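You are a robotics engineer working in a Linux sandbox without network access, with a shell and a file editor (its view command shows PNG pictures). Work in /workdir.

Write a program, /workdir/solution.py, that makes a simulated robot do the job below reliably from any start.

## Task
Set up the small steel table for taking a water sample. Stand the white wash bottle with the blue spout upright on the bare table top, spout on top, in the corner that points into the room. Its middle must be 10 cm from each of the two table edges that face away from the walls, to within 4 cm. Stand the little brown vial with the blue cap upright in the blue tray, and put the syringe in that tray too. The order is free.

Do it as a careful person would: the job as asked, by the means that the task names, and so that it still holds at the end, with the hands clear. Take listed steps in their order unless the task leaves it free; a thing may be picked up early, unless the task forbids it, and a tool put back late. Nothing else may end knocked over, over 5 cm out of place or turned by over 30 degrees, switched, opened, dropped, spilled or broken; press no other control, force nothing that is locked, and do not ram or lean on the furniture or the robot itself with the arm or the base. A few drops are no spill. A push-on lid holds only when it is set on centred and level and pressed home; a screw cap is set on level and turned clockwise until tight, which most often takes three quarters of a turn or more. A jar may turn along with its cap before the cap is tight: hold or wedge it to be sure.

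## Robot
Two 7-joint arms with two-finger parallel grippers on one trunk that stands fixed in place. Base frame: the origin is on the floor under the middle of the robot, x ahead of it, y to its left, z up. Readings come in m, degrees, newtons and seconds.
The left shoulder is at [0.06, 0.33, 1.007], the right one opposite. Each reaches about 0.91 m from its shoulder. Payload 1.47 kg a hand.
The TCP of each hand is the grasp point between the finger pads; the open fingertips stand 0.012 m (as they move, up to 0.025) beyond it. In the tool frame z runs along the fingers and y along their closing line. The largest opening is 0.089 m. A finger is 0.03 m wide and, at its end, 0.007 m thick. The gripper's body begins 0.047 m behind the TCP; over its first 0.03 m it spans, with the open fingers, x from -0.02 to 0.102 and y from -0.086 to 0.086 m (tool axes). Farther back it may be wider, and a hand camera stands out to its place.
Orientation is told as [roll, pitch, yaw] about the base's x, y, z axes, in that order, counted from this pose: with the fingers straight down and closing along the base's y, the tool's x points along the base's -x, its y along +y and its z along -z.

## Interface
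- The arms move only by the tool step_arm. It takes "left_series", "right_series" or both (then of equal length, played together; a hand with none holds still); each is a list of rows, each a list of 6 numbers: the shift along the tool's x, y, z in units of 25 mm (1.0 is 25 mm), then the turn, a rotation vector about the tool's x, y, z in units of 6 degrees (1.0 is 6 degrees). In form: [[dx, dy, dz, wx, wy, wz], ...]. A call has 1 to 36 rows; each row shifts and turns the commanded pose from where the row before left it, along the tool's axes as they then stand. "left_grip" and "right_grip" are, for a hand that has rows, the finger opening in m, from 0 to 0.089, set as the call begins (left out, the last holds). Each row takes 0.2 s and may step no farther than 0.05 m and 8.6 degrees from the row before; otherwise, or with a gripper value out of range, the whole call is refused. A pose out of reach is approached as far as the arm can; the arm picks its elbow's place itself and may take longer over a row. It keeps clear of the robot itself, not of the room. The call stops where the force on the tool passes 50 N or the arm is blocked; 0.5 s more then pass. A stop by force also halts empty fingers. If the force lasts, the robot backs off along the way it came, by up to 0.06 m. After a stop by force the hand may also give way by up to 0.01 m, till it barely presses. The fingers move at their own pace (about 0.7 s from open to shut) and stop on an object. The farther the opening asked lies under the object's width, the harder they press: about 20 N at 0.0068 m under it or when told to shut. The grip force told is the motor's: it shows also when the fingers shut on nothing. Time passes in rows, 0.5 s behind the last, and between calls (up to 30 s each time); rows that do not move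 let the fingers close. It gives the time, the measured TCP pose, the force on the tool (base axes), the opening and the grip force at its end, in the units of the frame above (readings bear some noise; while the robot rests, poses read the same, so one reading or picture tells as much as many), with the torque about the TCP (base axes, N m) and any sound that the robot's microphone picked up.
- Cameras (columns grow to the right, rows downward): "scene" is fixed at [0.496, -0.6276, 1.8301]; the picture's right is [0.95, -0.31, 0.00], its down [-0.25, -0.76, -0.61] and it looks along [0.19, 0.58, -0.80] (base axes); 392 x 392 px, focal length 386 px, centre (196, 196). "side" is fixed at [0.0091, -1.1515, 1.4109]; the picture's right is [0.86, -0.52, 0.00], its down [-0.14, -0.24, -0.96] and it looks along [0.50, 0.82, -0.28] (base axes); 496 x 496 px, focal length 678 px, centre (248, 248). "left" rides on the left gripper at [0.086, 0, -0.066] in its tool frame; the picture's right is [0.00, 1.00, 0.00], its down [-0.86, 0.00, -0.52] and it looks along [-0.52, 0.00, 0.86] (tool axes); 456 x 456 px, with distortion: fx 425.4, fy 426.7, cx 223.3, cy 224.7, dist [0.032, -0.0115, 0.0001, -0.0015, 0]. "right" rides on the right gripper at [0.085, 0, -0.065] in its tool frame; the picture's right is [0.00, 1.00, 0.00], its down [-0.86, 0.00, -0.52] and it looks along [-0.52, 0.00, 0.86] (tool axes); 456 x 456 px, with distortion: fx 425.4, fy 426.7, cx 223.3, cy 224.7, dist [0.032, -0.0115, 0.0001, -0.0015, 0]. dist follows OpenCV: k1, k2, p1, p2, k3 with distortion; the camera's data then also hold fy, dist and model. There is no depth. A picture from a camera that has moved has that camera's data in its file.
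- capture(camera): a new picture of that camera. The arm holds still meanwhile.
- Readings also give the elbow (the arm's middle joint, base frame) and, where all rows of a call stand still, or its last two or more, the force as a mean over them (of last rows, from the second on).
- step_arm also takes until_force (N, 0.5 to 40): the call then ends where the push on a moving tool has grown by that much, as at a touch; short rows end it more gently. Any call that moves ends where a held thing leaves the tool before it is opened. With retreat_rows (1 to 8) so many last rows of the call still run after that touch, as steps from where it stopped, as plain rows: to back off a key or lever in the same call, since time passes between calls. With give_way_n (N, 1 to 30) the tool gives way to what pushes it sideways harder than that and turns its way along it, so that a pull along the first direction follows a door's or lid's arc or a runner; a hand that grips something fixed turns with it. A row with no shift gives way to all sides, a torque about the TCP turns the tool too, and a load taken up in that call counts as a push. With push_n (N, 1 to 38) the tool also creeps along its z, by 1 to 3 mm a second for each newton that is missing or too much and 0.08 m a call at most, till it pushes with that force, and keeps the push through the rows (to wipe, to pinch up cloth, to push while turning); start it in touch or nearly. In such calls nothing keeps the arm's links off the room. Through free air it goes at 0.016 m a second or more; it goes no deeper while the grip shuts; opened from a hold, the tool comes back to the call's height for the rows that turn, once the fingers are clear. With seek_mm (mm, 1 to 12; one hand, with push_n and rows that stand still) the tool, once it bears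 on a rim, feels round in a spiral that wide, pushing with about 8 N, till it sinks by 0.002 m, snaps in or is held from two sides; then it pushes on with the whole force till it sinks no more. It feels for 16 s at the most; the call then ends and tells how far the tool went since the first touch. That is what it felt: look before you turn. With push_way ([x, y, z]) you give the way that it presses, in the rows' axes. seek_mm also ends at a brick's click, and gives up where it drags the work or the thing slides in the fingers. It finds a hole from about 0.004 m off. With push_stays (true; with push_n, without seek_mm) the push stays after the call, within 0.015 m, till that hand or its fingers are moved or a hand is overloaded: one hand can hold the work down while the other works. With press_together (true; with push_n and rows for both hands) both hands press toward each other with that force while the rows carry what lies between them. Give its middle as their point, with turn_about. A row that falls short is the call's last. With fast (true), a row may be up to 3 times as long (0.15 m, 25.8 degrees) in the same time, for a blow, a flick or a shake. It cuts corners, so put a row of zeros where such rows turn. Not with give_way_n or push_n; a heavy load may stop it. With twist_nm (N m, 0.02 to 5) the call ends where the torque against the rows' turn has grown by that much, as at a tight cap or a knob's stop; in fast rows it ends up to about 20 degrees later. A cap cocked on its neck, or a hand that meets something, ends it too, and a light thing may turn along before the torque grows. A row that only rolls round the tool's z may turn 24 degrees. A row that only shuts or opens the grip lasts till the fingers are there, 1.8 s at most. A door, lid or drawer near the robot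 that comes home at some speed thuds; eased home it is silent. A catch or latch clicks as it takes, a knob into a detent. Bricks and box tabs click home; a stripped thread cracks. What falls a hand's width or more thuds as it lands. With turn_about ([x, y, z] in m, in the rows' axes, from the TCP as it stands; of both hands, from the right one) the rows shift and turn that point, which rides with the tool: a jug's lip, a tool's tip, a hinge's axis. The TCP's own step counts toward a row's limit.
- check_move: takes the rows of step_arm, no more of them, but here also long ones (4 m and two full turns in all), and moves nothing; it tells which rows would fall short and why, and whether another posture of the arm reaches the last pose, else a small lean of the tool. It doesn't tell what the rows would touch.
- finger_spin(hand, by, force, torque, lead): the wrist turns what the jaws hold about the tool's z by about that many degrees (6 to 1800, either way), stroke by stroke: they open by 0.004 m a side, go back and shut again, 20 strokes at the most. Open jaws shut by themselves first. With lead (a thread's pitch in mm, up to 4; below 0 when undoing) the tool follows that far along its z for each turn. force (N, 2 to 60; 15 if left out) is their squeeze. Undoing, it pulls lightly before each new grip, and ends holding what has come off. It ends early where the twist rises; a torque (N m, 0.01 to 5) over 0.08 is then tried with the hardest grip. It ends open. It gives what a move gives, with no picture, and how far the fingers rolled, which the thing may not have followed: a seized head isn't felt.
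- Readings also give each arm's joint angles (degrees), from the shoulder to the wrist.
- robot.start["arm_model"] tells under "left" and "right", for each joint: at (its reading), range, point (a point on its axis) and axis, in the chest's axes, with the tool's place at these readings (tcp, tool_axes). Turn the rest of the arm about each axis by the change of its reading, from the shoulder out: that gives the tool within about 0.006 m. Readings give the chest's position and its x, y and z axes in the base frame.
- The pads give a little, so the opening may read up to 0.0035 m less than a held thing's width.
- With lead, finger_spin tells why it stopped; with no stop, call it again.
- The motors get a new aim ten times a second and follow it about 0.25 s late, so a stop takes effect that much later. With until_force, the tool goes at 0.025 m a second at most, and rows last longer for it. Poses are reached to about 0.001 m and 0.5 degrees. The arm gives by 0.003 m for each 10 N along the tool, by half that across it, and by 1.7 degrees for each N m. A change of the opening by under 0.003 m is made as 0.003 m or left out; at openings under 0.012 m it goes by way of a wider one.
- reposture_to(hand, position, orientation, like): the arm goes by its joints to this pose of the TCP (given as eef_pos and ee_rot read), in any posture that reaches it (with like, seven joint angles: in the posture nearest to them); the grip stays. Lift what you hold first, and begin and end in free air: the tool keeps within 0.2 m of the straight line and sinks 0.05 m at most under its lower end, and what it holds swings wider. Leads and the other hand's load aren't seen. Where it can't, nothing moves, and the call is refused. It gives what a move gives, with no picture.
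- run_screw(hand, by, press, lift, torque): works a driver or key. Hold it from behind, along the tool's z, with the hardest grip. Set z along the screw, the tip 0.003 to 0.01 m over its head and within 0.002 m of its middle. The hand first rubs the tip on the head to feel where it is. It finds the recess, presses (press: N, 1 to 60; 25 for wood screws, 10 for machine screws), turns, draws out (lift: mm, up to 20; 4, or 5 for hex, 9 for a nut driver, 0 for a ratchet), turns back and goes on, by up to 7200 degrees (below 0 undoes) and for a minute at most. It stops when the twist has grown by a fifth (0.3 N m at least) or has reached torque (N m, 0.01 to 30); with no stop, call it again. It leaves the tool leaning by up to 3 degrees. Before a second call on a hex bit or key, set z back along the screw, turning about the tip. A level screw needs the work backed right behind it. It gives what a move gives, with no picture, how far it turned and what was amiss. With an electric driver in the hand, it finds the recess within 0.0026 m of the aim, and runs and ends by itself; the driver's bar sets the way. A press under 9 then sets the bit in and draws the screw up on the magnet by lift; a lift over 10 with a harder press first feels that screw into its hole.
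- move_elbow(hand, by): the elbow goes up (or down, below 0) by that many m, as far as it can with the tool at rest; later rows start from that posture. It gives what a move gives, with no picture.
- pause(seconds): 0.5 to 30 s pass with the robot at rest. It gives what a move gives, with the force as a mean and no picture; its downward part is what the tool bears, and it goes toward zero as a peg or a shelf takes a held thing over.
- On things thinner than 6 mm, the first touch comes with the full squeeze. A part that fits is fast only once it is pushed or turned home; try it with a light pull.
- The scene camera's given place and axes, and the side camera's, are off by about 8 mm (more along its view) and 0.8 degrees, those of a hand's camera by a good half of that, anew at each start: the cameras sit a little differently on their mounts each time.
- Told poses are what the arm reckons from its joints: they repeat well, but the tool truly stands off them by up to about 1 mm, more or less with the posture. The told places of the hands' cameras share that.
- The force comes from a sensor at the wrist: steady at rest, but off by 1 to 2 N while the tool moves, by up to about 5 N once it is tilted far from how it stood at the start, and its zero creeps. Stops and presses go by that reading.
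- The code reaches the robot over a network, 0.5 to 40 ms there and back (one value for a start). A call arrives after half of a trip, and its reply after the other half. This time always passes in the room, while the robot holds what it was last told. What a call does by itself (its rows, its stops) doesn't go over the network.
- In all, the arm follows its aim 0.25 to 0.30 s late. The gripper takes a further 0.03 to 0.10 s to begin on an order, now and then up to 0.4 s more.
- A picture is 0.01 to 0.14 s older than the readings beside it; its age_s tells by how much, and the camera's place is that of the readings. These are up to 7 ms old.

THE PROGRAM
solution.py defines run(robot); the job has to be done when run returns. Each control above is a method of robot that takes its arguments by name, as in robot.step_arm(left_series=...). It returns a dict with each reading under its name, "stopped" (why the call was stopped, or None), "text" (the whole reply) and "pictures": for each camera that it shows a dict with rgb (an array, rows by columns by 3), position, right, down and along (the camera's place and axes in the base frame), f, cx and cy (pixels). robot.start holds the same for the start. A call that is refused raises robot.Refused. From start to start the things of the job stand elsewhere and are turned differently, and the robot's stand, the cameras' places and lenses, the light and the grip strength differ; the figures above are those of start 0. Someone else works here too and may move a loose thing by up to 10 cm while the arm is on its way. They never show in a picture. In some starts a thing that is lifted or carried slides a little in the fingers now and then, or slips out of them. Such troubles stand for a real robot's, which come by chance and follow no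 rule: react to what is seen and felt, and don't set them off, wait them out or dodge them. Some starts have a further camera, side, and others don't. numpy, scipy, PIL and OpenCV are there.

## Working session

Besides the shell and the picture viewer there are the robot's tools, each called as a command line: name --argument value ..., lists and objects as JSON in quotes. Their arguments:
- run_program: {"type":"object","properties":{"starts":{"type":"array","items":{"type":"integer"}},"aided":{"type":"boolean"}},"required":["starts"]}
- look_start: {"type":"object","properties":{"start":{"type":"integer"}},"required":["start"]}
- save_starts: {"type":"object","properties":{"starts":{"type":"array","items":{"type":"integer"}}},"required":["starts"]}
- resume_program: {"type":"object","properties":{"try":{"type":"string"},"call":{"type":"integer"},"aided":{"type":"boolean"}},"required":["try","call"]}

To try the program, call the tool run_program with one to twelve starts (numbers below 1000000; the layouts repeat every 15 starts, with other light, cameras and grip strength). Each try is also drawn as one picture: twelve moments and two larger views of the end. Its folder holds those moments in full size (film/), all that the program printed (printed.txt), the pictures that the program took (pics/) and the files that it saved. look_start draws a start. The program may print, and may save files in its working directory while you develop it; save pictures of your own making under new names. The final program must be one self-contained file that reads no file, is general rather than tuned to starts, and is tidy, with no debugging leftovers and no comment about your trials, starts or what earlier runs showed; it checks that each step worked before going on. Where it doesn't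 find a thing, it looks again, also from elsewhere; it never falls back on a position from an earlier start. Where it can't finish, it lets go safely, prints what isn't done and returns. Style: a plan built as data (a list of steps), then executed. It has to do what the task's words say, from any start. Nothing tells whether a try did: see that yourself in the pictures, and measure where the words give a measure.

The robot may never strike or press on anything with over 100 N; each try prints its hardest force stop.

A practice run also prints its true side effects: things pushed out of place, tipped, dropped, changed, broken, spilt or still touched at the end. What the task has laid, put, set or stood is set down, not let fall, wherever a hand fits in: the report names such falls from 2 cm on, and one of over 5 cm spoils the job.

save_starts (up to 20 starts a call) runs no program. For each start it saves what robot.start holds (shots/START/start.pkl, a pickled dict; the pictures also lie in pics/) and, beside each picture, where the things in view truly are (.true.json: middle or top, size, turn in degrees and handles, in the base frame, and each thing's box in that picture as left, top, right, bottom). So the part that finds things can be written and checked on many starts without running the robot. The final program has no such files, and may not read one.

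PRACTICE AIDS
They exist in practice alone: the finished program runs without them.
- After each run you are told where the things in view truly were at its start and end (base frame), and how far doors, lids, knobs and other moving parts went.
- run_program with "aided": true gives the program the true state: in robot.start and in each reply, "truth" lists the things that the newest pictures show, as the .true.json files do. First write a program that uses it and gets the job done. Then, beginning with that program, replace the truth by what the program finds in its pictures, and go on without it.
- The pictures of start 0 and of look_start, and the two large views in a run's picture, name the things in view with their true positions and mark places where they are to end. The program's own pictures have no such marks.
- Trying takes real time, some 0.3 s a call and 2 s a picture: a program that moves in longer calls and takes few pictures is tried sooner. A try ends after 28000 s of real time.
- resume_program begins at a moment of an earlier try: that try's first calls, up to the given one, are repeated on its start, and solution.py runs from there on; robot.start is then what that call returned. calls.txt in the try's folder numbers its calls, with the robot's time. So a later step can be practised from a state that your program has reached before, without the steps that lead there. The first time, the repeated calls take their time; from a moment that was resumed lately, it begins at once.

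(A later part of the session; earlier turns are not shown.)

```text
truly, at the start (base frame, m): sample vial middle [0.504, 0.063, 0.88], turned 113.0 degrees; blue parts tray top [0.811, 0.036, 0.854], turned 45.0 degrees; filter syringe middle [0.545, -0.025, 0.861], turned 50.0 degrees; wash bottle middle [0.831, -0.396, 0.965], turned -60.0 degrees; service table top [0.75, -0.099, 0.85], turned 135.0 degrees; water polisher flush button middle [0.398, 0.355, 1.06], slid to -0.0 (shut 0.0, open 0.003); water polisher power switch middle [0.31, 0.438, 1.06], turned to 90.0 degrees (shut 0.0, open 90.0); water polisher feed valve middle [0.305, 0.404, 0.951], turned to 90.0 degrees (shut 0.0, open 90.0)
truly, at the end (base frame, m): sample vial middle [0.732, 0.031, 0.884], turned 106.0 degrees; blue parts tray top [0.811, 0.036, 0.854], turned 45.0 degrees; filter syringe middle [0.769, -0.006, 0.865], turned 15.0 degrees; wash bottle middle [0.474, -0.055, 0.965], turned -8.0 degrees; service table top [0.75, -0.099, 0.85], turned 135.0 degrees; water polisher flush button middle [0.398, 0.355, 1.06], slid to -0.0 (shut 0.0, open 0.003); water polisher power switch middle [0.31, 0.438, 1.06], turned to 90.0 degrees (shut 0.0, open 90.0); water polisher feed valve middle [0.305, 0.404, 0.951], turned to 90.0 degrees (shut 0.0, open 90.0)
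truly, parts that move: water polisher flush button slides from 0 (shut) to 3 (open) mm: -0 at the start, -0 to -0 on the way, -0 at the end; water polisher power switch turns from 0 (shut) to 90 (open) degrees: 90 at the start, 90 to 90 on the way, 90 at the end; water polisher feed valve turns from 0 (shut) to 90 (open) degrees: 90 at the start, 90 to 90 on the way, 90 at the end
2, -0.2, 0.1] stopped in row 14 (right hand): the force on the tool changed by as much as was asked; the commanded pose now lies on the row's line, as far along as the tool got 
   touch at [0.0004 0.     0.0018]
      truth syringe [0.769, -0.006, 0.865] 15.0 1 [0.854, 0.876]
    #45 t54.8 right {'right_grip': 0.046} w 0.0459 g 0.2 F [-0.1, -0.1, -0.2]  
      truth syringe [0.769, -0.006, 0.865] 15.0 0 [0.854, 0.876]
    #52 t64.4 right {'right_grip': 0.089} w 0.0887 g 0.0 F [0.3, -0.1, -0.5]  
TRANSFER vial tray left 1.13 tilt 20.0
    #54 t67.6 left {'left_grip': 0.056999999999999995} w 0.0568 g 0.1 F [-0.2, -0.2, -0.1]  
    #62 t75.3 left {'until_force': 8.0} w 0.0568 g 0.1 F [-0.1, -0.4, -0.1]  
    #65 t76.5 left {'left_grip': 0.0} w 0.0265 g 24.4 F [-0.1, -0.2, 0.1]  
      truth vial [0.506, 0.064, 0.969] 113.0 0 [0.939, 0.999]
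      truth vial [0.733, 0.032, 0.968] 106.0 0 [0.938, 0.998]
    #73 t86.8 left {'until_force': 3.0} w 0.0265 g 24.5 F [-0.2, -0.1, 0.5] stopped in row 13 (left hand): the force on the tool changed by as much as was asked; the commanded pose now lies on the row's line, as far along as the tool got 
   touch at [-0.0001 -0.0002  0.0027]
      truth vial [0.732, 0.031, 0.884] 106.0 0 [0.854, 0.914]
    #75 t88.0 left {'left_grip': 0.056999999999999995} w 0.0571 g 0.0 F [0.0, -0.2, -0.1]  
    #82 t97.4 left {'left_grip': 0.089} w 0.0887 g 0.1 F [-0.1, -0.1, -0.1]  
TRANSFER bottle corner right 0.67 tilt 40.0
    #84 t99.3 right {'right_grip': 0.076} w 0.0755 g 0.1 F [-0.1, -0.2, -0.2]  
    #93 t107.0 right {'until_force': 8.0} w 0.0755 g 0.0 F [-0.3, -0.2, -0.2]  
    #96 t108.7 right {'right_grip': 0.0} w 0.0456 g 24.4 F [-0.3, 0.2, -0.3]  
      truth bottle [0.831, -0.399, 0.98] -60.0 1 [0.864, 1.095]
    #100 t116.0 right {} w 0.0082 g 24.5 F [-0.6, -0.1, -1.7] stopped in row 27 (right hand): the held thing left the tool; the commanded pose is now the measured one 
      truth bottle [0.47, -0.054, 0.966] -8.0 2 [0.85, 1.082]
      truth bottle [0.47, -0.055, 0.966] -8.0 2 [0.85, 1.082]
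SETBACK the right hand didn't get there: stopped in row 27 (right hand): the held thing left the tool; the commanded pose is now the measured one
      truth bottle [0.47, -0.054, 0.966] -8.0 2 [0.85, 1.082]
    #106 t118.9 right {'right_grip': 0.076} w 0.0765 g 0.1 F [0.0, -0.2, -0.4]  
      truth bottle [0.474, -0.055, 0.965] -8.0 0 [0.85, 1.08]
    #112 t125.8 right {'right_grip': 0.089} w 0.0887 g 0.0 F [0.1, 0.1, -0.1]  
real 227

start 5: the program ran to its end; ended at 140 s after 117 calls; force stops 0; side effects: none; picture: runs/007_start5/film.png
truly, at the start (base frame, m): sample vial middle [0.606, 0.054, 0.88], turned -56.0 degrees; blue parts tray top [0.846, 0.151, 0.854], turned 58.0 degrees; filter syringe middle [0.672, 0.291, 0.861], turned -63.0 degrees; wash bottle middle [0.839, -0.339, 0.965], turned -106.0 degrees; service table top [0.785, 0.007, 0.85], turned 135.0 degrees; water polisher flush button middle [0.433, 0.462, 1.06], slid to -0.0 (shut 0.0, open 0.003); water polisher power switch middle [0.346, 0.544, 1.06], turned to 90.0 degrees (shut 0.0, open 90.0); water polisher feed valve middle [0.341, 0.51, 0.951], turned to 90.0 degrees (shut 0.0, open 90.0)
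truly, at the end (base frame, m): sample vial middle [0.841, 0.178, 0.884], turned -44.0 degrees; blue parts tray top [0.846, 0.151, 0.854], turned 58.0 degrees; filter syringe middle [0.839, 0.108, 0.865], turned -165.0 degrees; wash bottle middle [0.482, 0.057, 0.965], turned -60.0 degrees; service table top [0.785, 0.007, 0.85], turned 135.0 degrees; water polisher flush button middle [0.433, 0.462, 1.06], slid to -0.0 (shut 0.0, open 0.003); water polisher power switch middle [0.346, 0.544, 1.06], turned to 90.0 degrees (shut 0.0, open 90.0); water polisher feed valve middle [0.341, 0.51, 0.951], turned to 90.0 degrees (shut 0.0, open 90.0)
truly, parts that move: water polisher flush button slides from 0 (shut) to 3 (open) mm: -0 at the start, -0 to -0 on the way, -0 at the end; water polisher power switch turns from 0 (shut) to 90 (open) degrees: 90 at the start, 90 to 90 on the way, 90 at the end; water polisher feed valve turns from 0 (shut) to 90 (open) degrees: 90 at the start, 90 to 90 on the way, 90 at the end
[0.673, 0.292, 0.952] -63.0 0 [0.941, 0.963]
      truth syringe [0.839, 0.107, 0.952] -165.0 0 [0.94, 0.963]
    #43 t55.0 left {'until_force': 3.0} w 0.0157 g 27.8 F [-0.5, -0.6, 0.6] stopped in row 15 (left hand): the force on the tool changed by as much as was asked; the commanded pose now lies on the row's line, as far along as the tool got 
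   touch at [ 0.0004 -0.0004  0.0005]
      truth syringe [0.839, 0.108, 0.865] -165.0 0 [0.854, 0.876]
    #45 t56.2 left {'left_grip': 0.046} w 0.0464 g 0.0 F [-0.6, -0.7, 0.5]  
    #52 t64.8 left {'left_grip': 0.089} w 0.0884 g 0.0 F [-0.2, 0.1, -0.2]  
TRANSFER vial tray left 0.33 tilt 30.0
    #54 t67.5 left {'left_grip': 0.056999999999999995} w 0.0563 g 0.1 F [0.0, 0.0, -0.2]  
    #63 t77.0 left {'until_force': 8.0} w 0.0563 g 0.0 F [-0.2, -0.4, -0.3]  
    #66 t78.9 left {'left_grip': 0.0} w 0.0265 g 27.5 F [-0.3, -0.2, -0.1]  
      truth vial [0.606, 0.055, 0.971] -56.0 0 [0.941, 1.001]
      truth vial [0.842, 0.179, 0.971] -44.0 0 [0.941, 1.001]
    #74 t90.5 left {'until_force': 3.0} w 0.0265 g 27.9 F [-0.5, -0.4, 0.9] stopped in row 15 (left hand): the force on the tool changed by as much as was asked; the commanded pose now lies on the row's line, as far along as the tool got 
   touch at [-0.0003 -0.0006 -0.0001]
      truth vial [0.841, 0.178, 0.884] -44.0 0 [0.854, 0.914]
    #76 t91.7 left {'left_grip': 0.056999999999999995} w 0.0572 g 0.1 F [-0.1, -0.2, -0.2]  
    #83 t101.5 left {'left_grip': 0.089} w 0.0887 g 0.1 F [0.2, -0.5, 0.1]  
TRANSFER bottle corner right 0.57 tilt 80.0
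    #85 t103.2 right {'right_grip': 0.076} w 0.076 g 0.0 F [0.3, 0.2, 0.5]  
    #95 t113.7 right {'until_force': 8.0} w 0.076 g 0.1 F [0.2, -0.2, 0.3]  
    #98 t115.5 right {'right_grip': 0.0} w 0.0461 g 27.9 F [-0.6, 1.4, 2.6]  
      truth bottle [0.84, -0.342, 0.98] -106.0 1 [0.864, 1.096]
      truth bottle [0.484, 0.056, 0.978] -61.0 1 [0.862, 1.094]
    #106 t128.6 right {'until_force': 3.0} w 0.0461 g 27.8 F [0.7, 0.1, -2.9] stopped in row 14 (right hand): the force on the tool changed by as much as was asked; the commanded pose now lies on the row's line, as far along as the tool got 
   touch at [ 0.0005 -0.0003  0.0007]
      truth bottle [0.484, 0.055, 0.965] -60.0 1 [0.85, 1.081]
    #108 t129.8 right {'right_grip': 0.076} w 0.076 g 0.1 F [0.1, 0.2, 0.0]  
      truth bottle [0.482, 0.057, 0.965] -60.0 0 [0.85, 1.08]
    #116 t140.2 right {'right_grip': 0.089} w 0.0887 g 0.0 F [0.4, 0.3, 0.0]  
real 250

start 6: the program ran to its end; ended at 140 s after 117 calls; force stops 0; side effects: none; picture: runs/007_start6/film.png
truly, at the start (base frame, m): sample vial middle [0.494, 0.146, 0.88], turned 31.0 degrees; blue parts tray top [0.793, 0.028, 0.854], turned -37.0 degrees; filter syringe middle [0.528, 0.078, 0.861], turned -160.0 degrees; wash bottle middle [0.803, -0.296, 0.965], turned -21.0 degrees; service table top [0.75, -0.028, 0.85], turned 135.0 degrees; water polisher flush button middle [0.398, 0.426, 1.06], slid to -0.0 (shut 0.0, open 0.003)
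truly, at the end (base frame, m): sample vial middle [0.783, 0.014, 0.884], turned 16.0 degrees; blue parts tray top [0.793, 0.028, 0.854], turned -37.0 degrees; filter syringe middle [0.773, 0.066, 0.865], turned 0.0 degrees; wash bottle middle [0.445, 0.024, 0.965], turned 15.0 degrees; service table top [0.75, -0.028, 0.85], turned 135.0 degrees; water polisher flush button middle [0.398, 0.426, 1.06], slid to -0.0 (shut 0.0, open 0.003); water polisher power switch middle [0.31, 0.509, 1.06], turned to 90.0 degrees (shut 0.0, open 90.0)
truly, parts that move: water polisher flush button slides from 0 (shut) to 3 (open) mm: -0 at the start, -0 to -0 on the way, -0 at the end; water polisher power switch turns from 0 (shut) to 90 (open) degrees: 90 at the start, 90 to 90 on the way, 90 at the end; water polisher feed valve turns from 0 (shut) to 90 (open) degrees: 90 at the start, 90 to 90 on the way, 90 at the end
ed in row 15 (left hand): the force on the tool changed by as much as was asked; the commanded pose now lies on the row's line, as far along as the tool got 
   touch at [ 0.0016  0.0001 -0.0008]
      truth syringe [0.773, 0.066, 0.865] 0.0 1 [0.854, 0.877]
    #47 t60.4 left {'left_grip': 0.046} w 0.0455 g 0.0 F [-0.3, -0.1, 0.8]  
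      truth syringe [0.773, 0.066, 0.865] 0.0 0 [0.854, 0.876]
    #54 t69.8 left {'left_grip': 0.089} w 0.0884 g 0.1 F [-0.5, 0.0, 0.4]  
TRANSFER vial tray right 0.5 tilt 30.0
    #56 t73.0 right {'right_grip': 0.056999999999999995} w 0.0569 g 0.0 F [-0.1, -0.5, 0.1]  
    #65 t83.5 right {'until_force': 8.0} w 0.0569 g 0.0 F [-0.5, -0.6, -0.3]  
    #68 t84.7 right {'right_grip': 0.0} w 0.0265 g 27.2 F [-0.3, -0.6, -0.3]  
      truth vial [0.494, 0.147, 0.97] 31.0 0 [0.94, 1.0]
      truth vial [0.783, 0.013, 0.971] 15.0 0 [0.941, 1.001]
    #76 t97.1 right {'until_force': 3.0} w 0.0265 g 27.9 F [-0.6, -0.6, 0.6] stopped in row 15 (right hand): the force on the tool changed by as much as was asked; the commanded pose now lies on the row's line, as far along as the tool got 
   touch at [0.0004 0.0005 0.0001]
      truth vial [0.783, 0.015, 0.884] 15.0 0 [0.854, 0.914]
    #78 t98.0 right {'right_grip': 0.056999999999999995} w 0.0572 g 0.0 F [-0.4, -0.7, -0.1]  
      truth vial [0.783, 0.014, 0.884] 16.0 0 [0.854, 0.914]
    #85 t108.0 right {'right_grip': 0.089} w 0.0887 g 0.1 F [0.2, -0.2, 0.1]  
TRANSFER bottle corner right 0.63 tilt 40.0
    #87 t110.3 right {'right_grip': 0.076} w 0.076 g 0.0 F [0.2, -0.3, 0.0]  
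    #96 t119.8 right {'until_force': 8.0} w 0.076 g 0.2 F [-0.5, -0.8, -0.2]  
    #99 t121.4 right {'right_grip': 0.0} w 0.0455 g 28.0 F [-0.1, 0.1, 1.9]  
      truth bottle [0.803, -0.298, 0.977] -21.0 1 [0.861, 1.092]
      truth bottle [0.802, -0.298, 0.977] -21.0 1 [0.861, 1.092]
      truth bottle [0.447, 0.02, 0.982] 15.0 1 [0.866, 1.097]
    #107 t132.3 right {'until_force': 3.0} w 0.0455 g 27.5 F [-0.4, -0.9, -3.6] stopped in row 15 (right hand): the force on the tool changed by as much as was asked; the commanded pose now lies on the row's line, as far along as the tool got 
   touch at [0.0001 0.0004 0.0003]
      truth bottle [0.447, 0.021, 0.965] 15.0 1 [0.85, 1.081]
    #109 t133.2 right {'right_grip': 0.076} w 0.076 g 0.0 F [-0.8, -0.8, -0.6]  
      truth bottle [0.445, 0.024, 0.965] 15.0 0 [0.85, 1.08]
    #116 t140.1 right {'right_grip': 0.089} w 0.0887 g 0.1 F [-0.2, -0.3, 0.2]  
real 259

start 7: the program ran to its end; ended at 137 s after 115 calls; force stops 0; side effects: none; picture: runs/007_start7/film.png
truly, at the start (base frame, m): sample vial middle [0.553, -0.191, 0.88], turned -94.0 degrees; blue parts tray top [0.669, -0.02, 0.854], turned -137.0 degrees; filter syringe middle [0.551, 0.179, 0.861], turned 122.0 degrees; wash bottle middle [0.841, -0.172, 0.965], turned -84.0 degrees; service table top [0.75, -0.028, 0.85], turned 135.0 degrees; water polisher flush button middle [0.398, 0.426, 1.06], slid to -0.0 (shut 0.0, open 0.003); water polisher power switch middle [0.31, 0.509, 1.06], turned to 90.0 degrees (shut 0.0, open 90.0); parts tray middle [0.669, -0.02, 0.885], turned -137.0 degrees; water polisher feed valve middle [0.305, 0.475, 0.951], turned to 90.0 degrees (shut 0.0, open 90.0)
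truly, at the end (base frame, m): sample vial middle [0.611, -0.075, 0.884], turned -90.0 degrees; blue parts tray top [0.669, -0.02, 0.854], turned -137.0 degrees; filter syringe middle [0.668, -0.02, 0.865], turned 150.0 degrees; wash bottle middle [0.446, 0.022, 0.965], turned -44.0 degrees; service table top [0.75, -0.028, 0.85], turned 135.0 degrees; water polisher flush button middle [0.398, 0.426, 1.06], slid to -0.0 (shut 0.0, open 0.003); water polisher power switch middle [0.31, 0.509, 1.06], turned to 90.0 degrees (shut 0.0, open 90.0); water polisher feed valve middle [0.305, 0.475, 0.951], turned to 90.0 degrees (shut 0.0, open 90.0)
truly, parts that move: water polisher flush button slides from 0 (shut) to 3 (open) mm: -0 at the start, -0 to -0 on the way, -0 at the end; water polisher power switch turns from 0 (shut) to 90 (open) degrees: 90 at the start, 90 to 90 on the way, 90 at the end; water polisher feed valve turns from 0 (shut) to 90 (open) degrees: 90 at the start, 90 to 90 on the way, 90 at the end
th syringe [0.669, -0.02, 0.951] 150.0 0 [0.94, 0.962]
      truth syringe [0.668, -0.019, 0.951] 150.0 0 [0.94, 0.962]
    #43 t54.9 left {'until_force': 3.0} w 0.0161 g 27.4 F [0.2, 0.3, 1.3] stopped in row 15 (left hand): the force on the tool changed by as much as was asked; the commanded pose now lies on the row's line, as far along as the tool got 
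   touch at [-0.0002 -0.0003 -0.0003]
      truth syringe [0.668, -0.02, 0.865] 150.0 0 [0.854, 0.876]
    #45 t56.1 left {'left_grip': 0.046} w 0.0463 g 0.0 F [0.2, 0.2, 0.3]  
    #52 t66.0 left {'left_grip': 0.089} w 0.0888 g 0.0 F [0.2, 0.2, 0.3]  
TRANSFER vial tray right 0.19 tilt 20.0
    #54 t69.3 right {'right_grip': 0.056999999999999995} w 0.0569 g 0.0 F [0.2, 0.8, -0.3]  
    #62 t77.3 right {'until_force': 8.0} w 0.0569 g 0.1 F [0.2, 0.1, 0.1]  
    #65 t78.6 right {'right_grip': 0.0} w 0.0264 g 28.1 F [0.2, 0.1, 0.2]  
      truth vial [0.553, -0.191, 0.971] -94.0 0 [0.94, 1.001]
      truth vial [0.611, -0.075, 0.97] -90.0 1 [0.94, 1.0]
    #73 t88.8 right {'until_force': 3.0} w 0.0264 g 28.0 F [0.6, 0.2, 0.1] stopped in row 15 (right hand): the force on the tool changed by as much as was asked; the commanded pose now lies on the row's line, as far along as the tool got 
   touch at [ 0.0006 -0.0004 -0.0001]
      truth vial [0.611, -0.075, 0.884] -90.0 0 [0.854, 0.914]
    #75 t90.0 right {'right_grip': 0.056999999999999995} w 0.0571 g 0.1 F [0.3, 0.2, 0.0]  
    #81 t98.5 right {'right_grip': 0.089} w 0.0888 g 0.1 F [0.2, 0.3, 0.0]  
TRANSFER bottle corner right 0.78 tilt 80.0
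    #83 t101.0 right {'right_grip': 0.076} w 0.0761 g 0.1 F [0.3, 0.5, 0.0]  
    #93 t111.6 right {'until_force': 8.0} w 0.0761 g 0.0 F [0.3, 0.2, -0.1]  
    #96 t113.4 right {'right_grip': 0.0} w 0.0461 g 27.9 F [0.1, 1.7, 2.4]  
      truth bottle [0.842, -0.175, 1.054] -84.0 1 [0.938, 1.17]
      truth bottle [0.449, 0.02, 1.055] -45.0 2 [0.939, 1.171]
    #104 t126.4 right {'until_force': 3.0} w 0.0461 g 27.8 F [0.1, 0.3, -3.3] stopped in row 13 (right hand): the force on the tool changed by as much as was asked; the commanded pose now lies on the row's line, as far along as the tool got 
   touch at [0.     0.0002 0.001 ]
      truth bottle [0.449, 0.02, 0.966] -45.0 2 [0.849, 1.082]
    #106 t127.6 right {'right_grip': 0.076} w 0.0761 g 0.1 F [0.0, 0.4, -0.2]  
      truth bottle [0.446, 0.022, 0.965] -44.0 0 [0.85, 1.08]
    #114 t136.9 right {'right_grip': 0.089} w 0.0888 g 0.0 F [0.3, 0.3, -0.4]  
real 247

start 8: the program ran to its end; ended at 80 s after 66 calls; force stops 0; side effects: vial is still touched; picture: runs/007_start8/film.png
truly, at the start (base frame, m): sample vial middle [0.552, -0.139, 0.88], turned -139.0 degrees; blue parts tray top [0.817, 0.076, 0.854], turned 42.0 degrees; filter syringe middle [0.436, -0.089, 0.861], turned 167.0 degrees; wash bottle middle [0.845, -0.431, 0.965], turned 137.0 degrees; service table top [0.75, -0.099, 0.85], turned 135.0 degrees; water polisher flush button middle [0.398, 0.355, 1.06], slid to -0.0 (shut 0.0, open 0.003); water polisher power switch middle [0.31, 0.438, 1.06], turned to 90.0 degrees (shut 0.0, open 90.0); water polisher feed valve middle [0.305, 0.404, 0.951], turned to 90.0 degrees (shut 0.0, open 90.0)
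truly, at the end (base frame, m): sample vial middle [0.552, -0.14, 0.88], turned -139.0 degrees; blue parts tray top [0.817, 0.076, 0.854], turned 42.0 degrees; filter syringe middle [0.788, 0.049, 0.865], turned 165.0 degrees; wash bottle middle [0.845, -0.431, 0.965], turned 137.0 degrees; service table top [0.75, -0.099, 0.85], turned 135.0 degrees; parts tray middle [0.817, 0.076, 0.885], turned 42.0 degrees
truly, parts that move: water polisher flush button slides from 0 (shut) to 3 (open) mm: -0 at the start, -0 to -0 on the way, -0 at the end; water polisher power switch turns from 0 (shut) to 90 (open) degrees: 90 at the start, 90 to 90 on the way, 90 at the end; water polisher feed valve turns from 0 (shut) to 90 (open) degrees: 90 at the start, 90 to 90 on the way, 90 at the end
      truth vial [0.552, -0.139, 0.88] -139.0 0 [0.85, 0.91]
      truth tray [0.817, 0.076, 0.854] 42.0 None None
      truth syringe [0.436, -0.089, 0.861] 167.0 0 [0.85, 0.872]
      truth bottle [0.845, -0.431, 0.965] 137.0 0 [0.85, 1.08]
    #3 t4.9 left {'left_grip': 0.089} w 0.0888 g 0.0 F [0.0, -0.2, 0.1]  
    #6 t9.9 right {'right_grip': 0.089} w 0.0888 g 0.1 F [0.0, 0.1, 0.0]  
    #14 t17.0 left {'left_grip': 0.089} w 0.0888 g 0.1 F [-0.4, -0.1, -0.1]  
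      truth glasses [0.964, -0.231, 0.872] 135.0 0 [0.847, 0.897]
    #23 t29.8 right {'right_grip': 0.089} w 0.0888 g 0.1 F [-0.1, -0.4, 0.2]  
TRANSFER syringe tray left 1.57 tilt 20.0
    #24 t33.0 left {'left_grip': 0.046} w 0.0464 g 0.0 F [-0.1, -0.2, 0.3]  
    #32 t41.1 left {'until_force': 8.0} w 0.0464 g 0.2 F [0.1, -0.1, -0.2]  
    #35 t42.1 left {'left_grip': 0.0} w 0.016 g 28.0 F [0.2, -0.1, -0.1]  
      truth syringe [0.436, -0.09, 0.953] 167.0 0 [0.942, 0.964]
      truth syringe [0.788, 0.05, 0.952] 165.0 1 [0.94, 0.964]
    #43 t55.0 left {'until_force': 3.0} w 0.016 g 28.2 F [0.0, -0.3, 0.7] stopped in row 15 (left hand): the force on the tool changed by as much as was asked; the commanded pose now lies on the row's line, as far along as the tool got 
   touch at [ 0.0006 -0.0003 -0.0004]
      truth syringe [0.788, 0.049, 0.865] 165.0 0 [0.854, 0.876]
    #45 t56.1 left {'left_grip': 0.046} w 0.0456 g 0.2 F [-0.1, -0.4, 0.1]  
    #52 t65.8 left {'left_grip': 0.089} w 0.0888 g 0.0 F [0.0, 0.0, -0.2]  
TRANSFER vial tray left 1.01 tilt 30.0
    #54 t69.5 left {'left_grip': 0.056999999999999995} w 0.0568 g 0.0 F [-0.1, 0.1, -0.1]  
    #63 t79.0 left {'until_force': 8.0} w 0.0568 g 0.0 F [-0.6, 0.1, -0.4]  
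    #66 t80.2 left {'left_grip': 0.0} w 0.0264 g 28.2 F [-0.5, -0.1, -0.2]  
Traceback (most recent call last):
  File "solution.py", line 1058, in run
    try: _run(spy)
         ~~~~^^^^^
  File "solution.py", line 1034, in run
    Worker(robot).work(PLAN)
    ~~~~~~~~~~~~~~~~~~^^^^^^
  File "solution.py", line 994, in work
    self.deliver(hold, transfer.goal)
    ~~~~~~~~~~~~^^^^^^^^^^^^^^^^^^^^^
  File "solution.py", line 968, in deliver
    route, _ = self.planner.carry(hold, body.tool(hand), body.joints(hand), goal)
               ~~~~~~~~~~~~~~~~~~^^^^^^^^^^^^^^^^^^^^^^^^^^^^^^^^^^^^^^^^^^^^^^^^
  File "solution.py", line 699, in carry
    raise NoWay(f"the {hold.name} can't be carried there")
<run_path>.NoWay: the vial can't be carried there
real 139

start 9: the program ran to its end; ended at 259 s after 225 calls; force stops 0; side effects: none; picture: runs/007_start9/film.png
truly, at the start (base frame, m): sample vial middle [0.347, -0.256, 0.88], turned 80.0 degrees; blue parts tray top [0.555, -0.486, 0.854], turned 99.0 degrees; filter syringe middle [0.75, -0.277, 0.861], turned 130.0 degrees; wash bottle middle [0.27, -0.508, 0.965], turned 172.0 degrees; service table top [0.51, -0.55, 0.85], turned 90.0 degrees; water polisher flush button middle [0.583, 0.02, 1.06], slid to -0.0 (shut 0.0, open 0.003); water polisher power switch middle [0.579, 0.14, 1.06], turned to 90.0 degrees (shut 0.0, open 90.0); water polisher feed valve middle [0.552, 0.12, 0.951], turned to 90.0 degrees (shut 0.0, open 90.0); parts tray middle [0.555, -0.486, 0.885], turned 99.0 degrees
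truly, at the end (base frame, m): sample vial middle [0.548, -0.546, 0.884], turned 34.0 degrees; blue parts tray top [0.555, -0.486, 0.854], turned 99.0 degrees; filter syringe middle [0.555, -0.464, 0.865], turned 165.0 degrees; wash bottle middle [0.27, -0.508, 0.965], turned 172.0 degrees; service table top [0.51, -0.55, 0.85], turned 90.0 degrees; water polisher door middle [0.583, 0.336, 1.062], turned to 0.0 degrees (shut 0.0, open 110.0); water polisher power switch middle [0.579, 0.14, 1.06], turned to 90.0 degrees (shut 0.0, open 90.0)
truly, parts that move: water polisher flush button slides from 0 (shut) to 3 (open) mm: -0 at the start, -0 to -0 on the way, -0 at the end; water polisher power switch turns from 0 (shut) to 90 (open) degrees: 90 at the start, 90 to 90 on the way, 90 at the end; water polisher feed valve turns from 0 (shut) to 90 (open) degrees: 90 at the start, 90 to 90 on the way, 90 at the end; water polisher door turns from 0 (shut) to 110 (open) degrees: 0 at the start, 0 to 0 on the way, 0 at the end
as much as was asked; the commanded pose now lies on the row's line, as far along as the tool got 
   touch at [-0.0003  0.0006  0.0038]
      truth vial [0.548, -0.546, 0.884] 33.0 1 [0.854, 0.914]
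    #84 t106.9 right {'right_grip': 0.056999999999999995} w 0.0571 g 0.1 F [-0.4, 0.1, -0.2]  
      truth vial [0.548, -0.546, 0.884] 34.0 0 [0.854, 0.914]
    #91 t117.0 right {'right_grip': 0.089} w 0.0887 g 0.1 F [-0.7, -0.2, 0.0]  
TRANSFER bottle corner left 1.18 tilt 80.0
    #93 t119.3 left {'left_grip': 0.076} w 0.076 g 0.1 F [0.3, 0.3, -0.4]  
SETBACK the left hand didn't get there: it fell short
    #106 t130.7 left {'left_grip': 0.076} w 0.076 g 0.0 F [-2.0, 0.8, 1.7]  
    #113 t142.2 left {'left_grip': 0.089} w 0.0887 g 0.0 F [0.6, 0.3, -0.4]  
TRANSFER bottle corner left 1.18 tilt 80.0
    #115 t144.4 left {'left_grip': 0.076} w 0.076 g 0.1 F [0.5, 0.0, -0.4]  
SETBACK the left hand didn't get there: it fell short
    #128 t154.1 left {'left_grip': 0.076} w 0.076 g 0.1 F [-1.8, 0.7, 2.1]  
    #135 t164.6 left {'left_grip': 0.089} w 0.0887 g 0.1 F [0.1, 0.1, -0.6]  
TRANSFER bottle corner left 1.18 tilt 80.0
    #137 t166.8 left {'left_grip': 0.076} w 0.076 g 0.0 F [0.0, 0.0, -0.6]  
SETBACK the left hand didn't get there: it fell short
    #150 t176.6 left {'left_grip': 0.076} w 0.076 g 0.0 F [-1.7, 0.6, 1.9]  
    #157 t187.1 left {'left_grip': 0.089} w 0.0887 g 0.1 F [0.2, 0.1, -0.5]  
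TRANSFER bottle corner left 1.18 tilt 80.0
    #159 t189.4 left {'left_grip': 0.076} w 0.076 g 0.2 F [0.3, 0.1, -0.5]  
SETBACK the left hand didn't get there: it fell short
    #172 t200.0 left {'left_grip': 0.076} w 0.076 g 0.0 F [-1.8, 0.6, 1.6]  
    #179 t210.6 left {'left_grip': 0.089} w 0.0887 g 0.0 F [0.3, -0.4, -0.5]  
TRANSFER bottle corner left 1.18 tilt 80.0
    #181 t213.0 left {'left_grip': 0.076} w 0.076 g 0.0 F [0.1, -0.4, -0.6]  
    #191 t221.3 left {'until_force': 8.0} w 0.076 g 0.0 F [-1.8, 0.7, 1.8]  
SETBACK the left hand didn't get there: it fell short
    #195 t223.7 left {'left_grip': 0.076} w 0.076 g 0.0 F [-1.8, 0.7, 1.7]  
    #202 t235.1 left {'left_grip': 0.089} w 0.0887 g 0.0 F [0.0, -0.2, -0.6]  
TRANSFER bottle corner left 1.19 tilt 80.0
    #204 t237.5 left {'left_grip': 0.076} w 0.076 g 0.1 F [0.0, -0.3, -0.6]  
SETBACK the left hand didn't get there: it fell short
    #217 t247.1 left {'left_grip': 0.076} w 0.076 g 0.1 F [-1.9, 0.6, 1.5]  
    #224 t258.6 left {'left_grip': 0.089} w 0.0887 g 0.0 F [0.2, -0.1, -0.6]  
real 413

start 10: the program ran to its end; ended at 140 s after 116 calls; force stops 0; side effects: none; picture: runs/007_start10/film.png
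truly, at the start (base frame, m): sample vial middle [0.621, -0.13, 0.88], turned -116.0 degrees; blue parts tray top [0.76, 0.142, 0.854], turned -178.0 degrees; filter syringe middle [0.495, 0.036, 0.861], turned -99.0 degrees; wash bottle middle [0.877, -0.226, 0.965], turned -56.0 degrees; service table top [0.75, -0.028, 0.85], turned 135.0 degrees; water polisher flush button middle [0.398, 0.426, 1.06], slid to -0.0 (shut 0.0, open 0.003); water polisher power switch middle [0.31, 0.509, 1.06], turned to 90.0 degrees (shut 0.0, open 90.0); water polisher feed valve middle [0.305, 0.475, 0.951], turned to 90.0 degrees (shut 0.0, open 90.0)
truly, at the end (base frame, m): sample vial middle [0.8, 0.144, 0.884], turned -91.0 degrees; blue parts tray top [0.76, 0.142, 0.854], turned -178.0 degrees; filter syringe middle [0.7, 0.139, 0.865], turned -45.0 degrees; wash bottle middle [0.448, 0.022, 0.965], turned -29.0 degrees; service table top [0.75, -0.028, 0.85], turned 135.0 degrees; water polisher flush button middle [0.398, 0.426, 1.06], slid to -0.0 (shut 0.0, open 0.003); water polisher power switch middle [0.31, 0.509, 1.06], turned to 90.0 degrees (shut 0.0, open 90.0); water polisher feed valve middle [0.305, 0.475, 0.951], turned to 90.0 degrees (shut 0.0, open 90.0)
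truly, parts that move: water polisher flush button slides from 0 (shut) to 3 (open) mm: -0 at the start, -0 to -0 on the way, -0 at the end; water polisher power switch turns from 0 (shut) to 90 (open) degrees: 90 at the start, 90 to 90 on the way, 90 at the end; water polisher feed valve turns from 0 (shut) to 90 (open) degrees: 90 at the start, 90 to 90 on the way, 90 at the end
[-0.1, 0.2, 0.2] stopped in row 15 (left hand): the force on the tool changed by as much as was asked; the commanded pose now lies on the row's line, as far along as the tool got 
   touch at [ 0.0005 -0.0007  0.0001]
      truth syringe [0.7, 0.139, 0.865] -45.0 0 [0.854, 0.876]
    #45 t57.3 left {'left_grip': 0.046} w 0.0464 g 0.0 F [0.0, 0.1, -0.5]  
    #52 t67.3 left {'left_grip': 0.089} w 0.0889 g 0.0 F [0.3, 0.3, -0.5]  
TRANSFER vial tray left 0.04 tilt 30.0
    #54 t70.5 left {'left_grip': 0.056999999999999995} w 0.0568 g 0.2 F [0.3, 0.2, -0.5]  
    #63 t79.9 left {'until_force': 8.0} w 0.0568 g 0.0 F [-0.2, 1.1, -0.3]  
    #66 t81.2 left {'left_grip': 0.0} w 0.0264 g 28.0 F [-0.3, 0.9, -0.2]  
      truth vial [0.621, -0.13, 0.97] -116.0 0 [0.94, 1.0]
      truth vial [0.801, 0.143, 0.97] -90.0 0 [0.94, 1.001]
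      truth vial [0.801, 0.142, 0.97] -90.0 0 [0.94, 1.0]
    #74 t93.2 left {'until_force': 3.0} w 0.0264 g 27.6 F [-0.5, 0.9, 0.3] stopped in row 14 (left hand): the force on the tool changed by as much as was asked; the commanded pose now lies on the row's line, as far along as the tool got 
   touch at [0.     0.0007 0.0003]
      truth vial [0.8, 0.144, 0.884] -90.0 0 [0.854, 0.914]
    #76 t94.4 left {'left_grip': 0.056999999999999995} w 0.0572 g 0.0 F [-0.2, 0.8, -0.2]  
      truth vial [0.8, 0.144, 0.884] -91.0 0 [0.854, 0.914]
    #83 t104.0 left {'left_grip': 0.089} w 0.0889 g 0.2 F [0.0, 0.4, -0.2]  
TRANSFER bottle corner right 0.47 tilt 70.0
    #85 t105.8 right {'right_grip': 0.076} w 0.0759 g 0.0 F [0.3, 0.2, -0.5]  
    #94 t115.5 right {'until_force': 8.0} w 0.0759 g 0.0 F [1.4, 1.1, -2.6]  
    #97 t117.4 right {'right_grip': 0.0} w 0.046 g 27.5 F [1.1, 1.7, -0.4]  
      truth bottle [0.877, -0.23, 0.977] -56.0 2 [0.861, 1.093]
      truth bottle [0.877, -0.229, 0.977] -56.0 2 [0.861, 1.093]
      truth bottle [0.449, 0.019, 0.979] -30.0 1 [0.864, 1.095]
    #105 t128.7 right {'until_force': 3.0} w 0.0455 g 27.4 F [1.0, 1.5, -6.6] stopped in row 15 (right hand): the force on the tool changed by as much as was asked; the commanded pose now lies on the row's line, as far along as the tool got 
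   touch at [ 0.0004  0.0002 -0.0004]
      truth bottle [0.449, 0.02, 0.965] -29.0 1 [0.849, 1.081]
    #107 t129.9 right {'right_grip': 0.076} w 0.0759 g 0.1 F [0.9, 1.4, -2.5]  
      truth bottle [0.448, 0.022, 0.965] -29.0 0 [0.85, 1.08]
    #115 t139.7 right {'right_grip': 0.089} w 0.0889 g 0.0 F [0.8, 0.0, -0.4]  
real 246

start 11: the program ran to its end; ended at 203 s after 172 calls; force stops 0; side effects: none; picture: runs/007_start11/film.png
truly, at the start (base frame, m): sample vial middle [0.469, 0.033, 0.88], turned -40.0 degrees; blue parts tray top [0.783, 0.127, 0.854], turned -152.0 degrees; filter syringe middle [0.669, 0.307, 0.861], turned -92.0 degrees; wash bottle middle [0.847, -0.359, 0.965], turned -111.0 degrees; service table top [0.75, -0.028, 0.85], turned 135.0 degrees; water polisher flush button middle [0.398, 0.426, 1.06], slid to -0.0 (shut 0.0, open 0.003); water polisher feed valve middle [0.305, 0.475, 0.951], turned to 90.0 degrees (shut 0.0, open 90.0)
truly, at the end (base frame, m): sample vial middle [0.703, 0.065, 0.884], turned -46.0 degrees; blue parts tray top [0.783, 0.127, 0.854], turned -152.0 degrees; filter syringe middle [0.792, 0.113, 0.865], turned 180.0 degrees; wash bottle middle [0.449, 0.021, 0.965], turned -60.0 degrees; service table top [0.75, -0.028, 0.85], turned 135.0 degrees; water polisher flush button middle [0.398, 0.426, 1.06], slid to -0.0 (shut 0.0, open 0.003); water polisher feed valve middle [0.305, 0.475, 0.951], turned to 90.0 degrees (shut 0.0, open 90.0)
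truly, parts that move: water polisher flush button slides from 0 (shut) to 3 (open) mm: -0 at the start, -0 to -0 on the way, -0 at the end; water polisher feed valve turns from 0 (shut) to 90 (open) degrees: 90 at the start, 90 to 90 on the way, 90 at the end
112, 0.951] 180.0 5 [0.935, 0.967]
    #98 t116.0 left {'until_force': 3.0} w 0.016 g 25.9 F [-1.0, 0.1, 1.6] stopped in row 13 (left hand): the force on the tool changed by as much as was asked; the commanded pose now lies on the row's line, as far along as the tool got 
   touch at [0.0011 0.0007 0.0038]
      truth syringe [0.792, 0.113, 0.87] -180.0 4 [0.854, 0.885]
    #100 t117.0 left {'left_grip': 0.034} w 0.0336 g 0.0 F [-0.3, 0.0, -0.1]  
      truth syringe [0.792, 0.113, 0.865] 180.0 0 [0.854, 0.876]
    #107 t127.1 left {'left_grip': 0.089} w 0.0884 g 0.0 F [-0.5, -0.3, 0.0]  
TRANSFER vial tray right 0.46 tilt 20.0
    #109 t131.1 right {'right_grip': 0.056999999999999995} w 0.0568 g 0.0 F [0.1, 0.0, 0.2]  
    #118 t141.5 right {'until_force': 8.0} w 0.0568 g 0.0 F [0.2, -0.6, 0.2]  
    #121 t142.7 right {'right_grip': 0.0} w 0.0264 g 25.6 F [0.4, -0.4, 0.2]  
      truth vial [0.468, 0.033, 0.969] -40.0 0 [0.939, 0.999]
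      truth vial [0.702, 0.064, 0.97] -45.0 0 [0.94, 1.001]
    #129 t153.6 right {'until_force': 3.0} w 0.0264 g 26.0 F [0.5, -0.6, 0.9] stopped in row 14 (right hand): the force on the tool changed by as much as was asked; the commanded pose now lies on the row's line, as far along as the tool got 
   touch at [0.0007 0.0002 0.0005]
      truth vial [0.703, 0.065, 0.884] -46.0 0 [0.854, 0.914]
    #131 t154.7 right {'right_grip': 0.056999999999999995} w 0.0572 g 0.1 F [0.3, -0.6, 0.6]  
    #138 t164.4 right {'right_grip': 0.089} w 0.0888 g 0.0 F [0.1, -0.3, 0.1]  
TRANSFER bottle corner right 0.63 tilt 80.0
    #140 t166.1 right {'right_grip': 0.076} w 0.076 g 0.1 F [-0.1, -0.3, 0.1]  
    #150 t176.3 right {'until_force': 8.0} w 0.076 g 0.1 F [0.8, -1.0, 1.2]  
    #153 t178.1 right {'right_grip': 0.0} w 0.046 g 25.4 F [0.7, 0.4, 3.7]  
      truth bottle [0.848, -0.362, 0.981] -111.0 1 [0.865, 1.097]
      truth bottle [0.447, 0.019, 0.978] -60.0 1 [0.862, 1.094]
    #161 t191.4 right {'until_force': 3.0} w 0.046 g 25.6 F [1.7, -1.1, -2.0] stopped in row 15 (right hand): the force on the tool changed by as much as was asked; the commanded pose now lies on the row's line, as far along as the tool got 
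   touch at [0.001  0.0006 0.0003]
      truth bottle [0.45, 0.02, 0.965] -60.0 1 [0.85, 1.08]
    #163 t192.6 right {'right_grip': 0.076} w 0.076 g 0.1 F [1.5, -1.6, 1.1]  
      truth bottle [0.449, 0.021, 0.965] -60.0 0 [0.85, 1.08]
    #171 t203.5 right {'right_grip': 0.089} w 0.0888 g 0.1 F [0.1, -0.1, 0.2]  
real 374

start 12: the program ran to its end; ended at 185 s after 146 calls; force stops 0; side effects: none; picture: runs/007_start12/film.png
truly, at the start (base frame, m): sample vial middle [0.529, 0.165, 0.88], turned 1.0 degrees; blue parts tray top [0.827, 0.115, 0.854], turned 45.0 degrees; filter syringe middle [0.749, 0.369, 0.861], turned 139.0 degrees; wash bottle middle [0.882, -0.21, 0.965], turned -177.0 degrees; water polisher flush button middle [0.433, 0.462, 1.06], slid to -0.0 (shut 0.0, open 0.003); water polisher power switch middle [0.346, 0.544, 1.06], turned to 90.0 degrees (shut 0.0, open 90.0); water polisher feed valve middle [0.341, 0.51, 0.951], turned to 90.0 degrees (shut 0.0, open 90.0)
truly, at the end (base frame, m): sample vial middle [0.773, 0.085, 0.884], turned 0.0 degrees; blue parts tray top [0.827, 0.115, 0.854], turned 45.0 degrees; filter syringe middle [0.855, 0.144, 0.865], turned -179.0 degrees; wash bottle middle [0.48, 0.058, 0.965], turned -149.0 degrees; water polisher flush button middle [0.433, 0.462, 1.06], slid to -0.0 (shut 0.0, open 0.003); water polisher power switch middle [0.346, 0.544, 1.06], turned to 90.0 degrees (shut 0.0, open 90.0); water polisher feed valve middle [0.341, 0.51, 0.951], turned to 90.0 degrees (shut 0.0, open 90.0)
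truly, parts that move: water polisher flush button slides from 0 (shut) to 3 (open) mm: -0 at the start, -0 to -0 on the way, -0 at the end; water polisher power switch turns from 0 (shut) to 90 (open) degrees: 90 at the start, 90 to 90 on the way, 90 at the end; water polisher feed valve turns from 0 (shut) to 90 (open) degrees: 90 at the start, 90 to 90 on the way, 90 at the end
6.2 right {'until_force': 3.0} w 0.0454 g 26.8 F [0.2, -0.9, -1.2] stopped in row 4 (right hand): the force on the tool changed by as much as was asked; the commanded pose now lies on the row's line, as far along as the tool got 
   touch at [-0.0009  0.0006  0.0166]
      truth bottle [0.48, 0.058, 0.965] -149.0 0 [0.85, 1.08]
    #76 t97.4 right {'right_grip': 0.076} w 0.0755 g 0.1 F [-0.5, 0.1, -0.7]  
    #84 t107.5 right {'right_grip': 0.089} w 0.089 g 0.0 F [-0.3, 0.0, -0.3]  
TRANSFER syringe table left 2.18 tilt 16.0
    #86 t121.2 left {'left_grip': 0.046} w 0.0461 g 0.1 F [-0.4, -0.4, 0.3]  
    #95 t131.0 left {'until_force': 8.0} w 0.0461 g 0.0 F [-0.1, 0.4, -0.5]  
    #98 t132.2 left {'left_grip': 0.0} w 0.0157 g 28.1 F [-0.2, 0.4, -0.2]  
      truth syringe [0.75, 0.37, 0.874] 140.0 2 [0.86, 0.887]
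      truth syringe [0.751, 0.37, 0.873] 140.0 4 [0.858, 0.888]
      truth syringe [0.65, 0.256, 0.874] -119.0 4 [0.859, 0.889]
    #105 t140.2 left {'until_force': 3.0} w 0.0157 g 27.4 F [0.2, 0.9, -0.4] stopped in row 12 (left hand): the force on the tool changed by as much as was asked; the commanded pose now lies on the row's line, as far along as the tool got 
   touch at [-0.0003  0.0003  0.0045]
      truth syringe [0.65, 0.256, 0.862] -119.0 1 [0.85, 0.875]
    #107 t141.4 left {'left_grip': 0.046} w 0.0464 g 0.1 F [0.2, 0.9, -0.6]  
      truth syringe [0.65, 0.256, 0.861] -120.0 0 [0.85, 0.872]
    #114 t151.3 left {'left_grip': 0.089} w 0.0883 g 0.1 F [-0.1, -0.2, 0.2]  
TRANSFER syringe tray left 2.22 tilt 30.0
    #116 t153.8 left {'left_grip': 0.046} w 0.0454 g 0.0 F [-0.3, -0.1, 0.2]  
    #125 t163.3 left {'until_force': 8.0} w 0.0454 g 0.0 F [0.4, 0.9, -0.7]  
    #128 t164.5 left {'left_grip': 0.0} w 0.016 g 27.8 F [0.4, 1.0, -0.7]  
      truth syringe [0.65, 0.256, 0.953] -120.0 0 [0.942, 0.964]
      truth syringe [0.856, 0.145, 0.951] -179.0 0 [0.94, 0.963]
    #136 t175.5 left {'until_force': 3.0} w 0.016 g 27.8 F [-0.9, -1.1, 1.6] stopped in row 15 (left hand): the force on the tool changed by as much as was asked; the commanded pose now lies on the row's line, as far along as the tool got 
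   touch at [-0.0002 -0.0001  0.0002]
      truth syringe [0.856, 0.144, 0.865] -179.0 0 [0.854, 0.876]
    #138 t176.7 left {'left_grip': 0.046} w 0.0454 g 0.1 F [-0.8, -0.9, 0.9]  
      truth syringe [0.855, 0.144, 0.865] -179.0 0 [0.854, 0.876]
    #145 t185.0 left {'left_grip': 0.089} w 0.0883 g 0.1 F [-0.6, -0.1, 0.2]  
real 335
```

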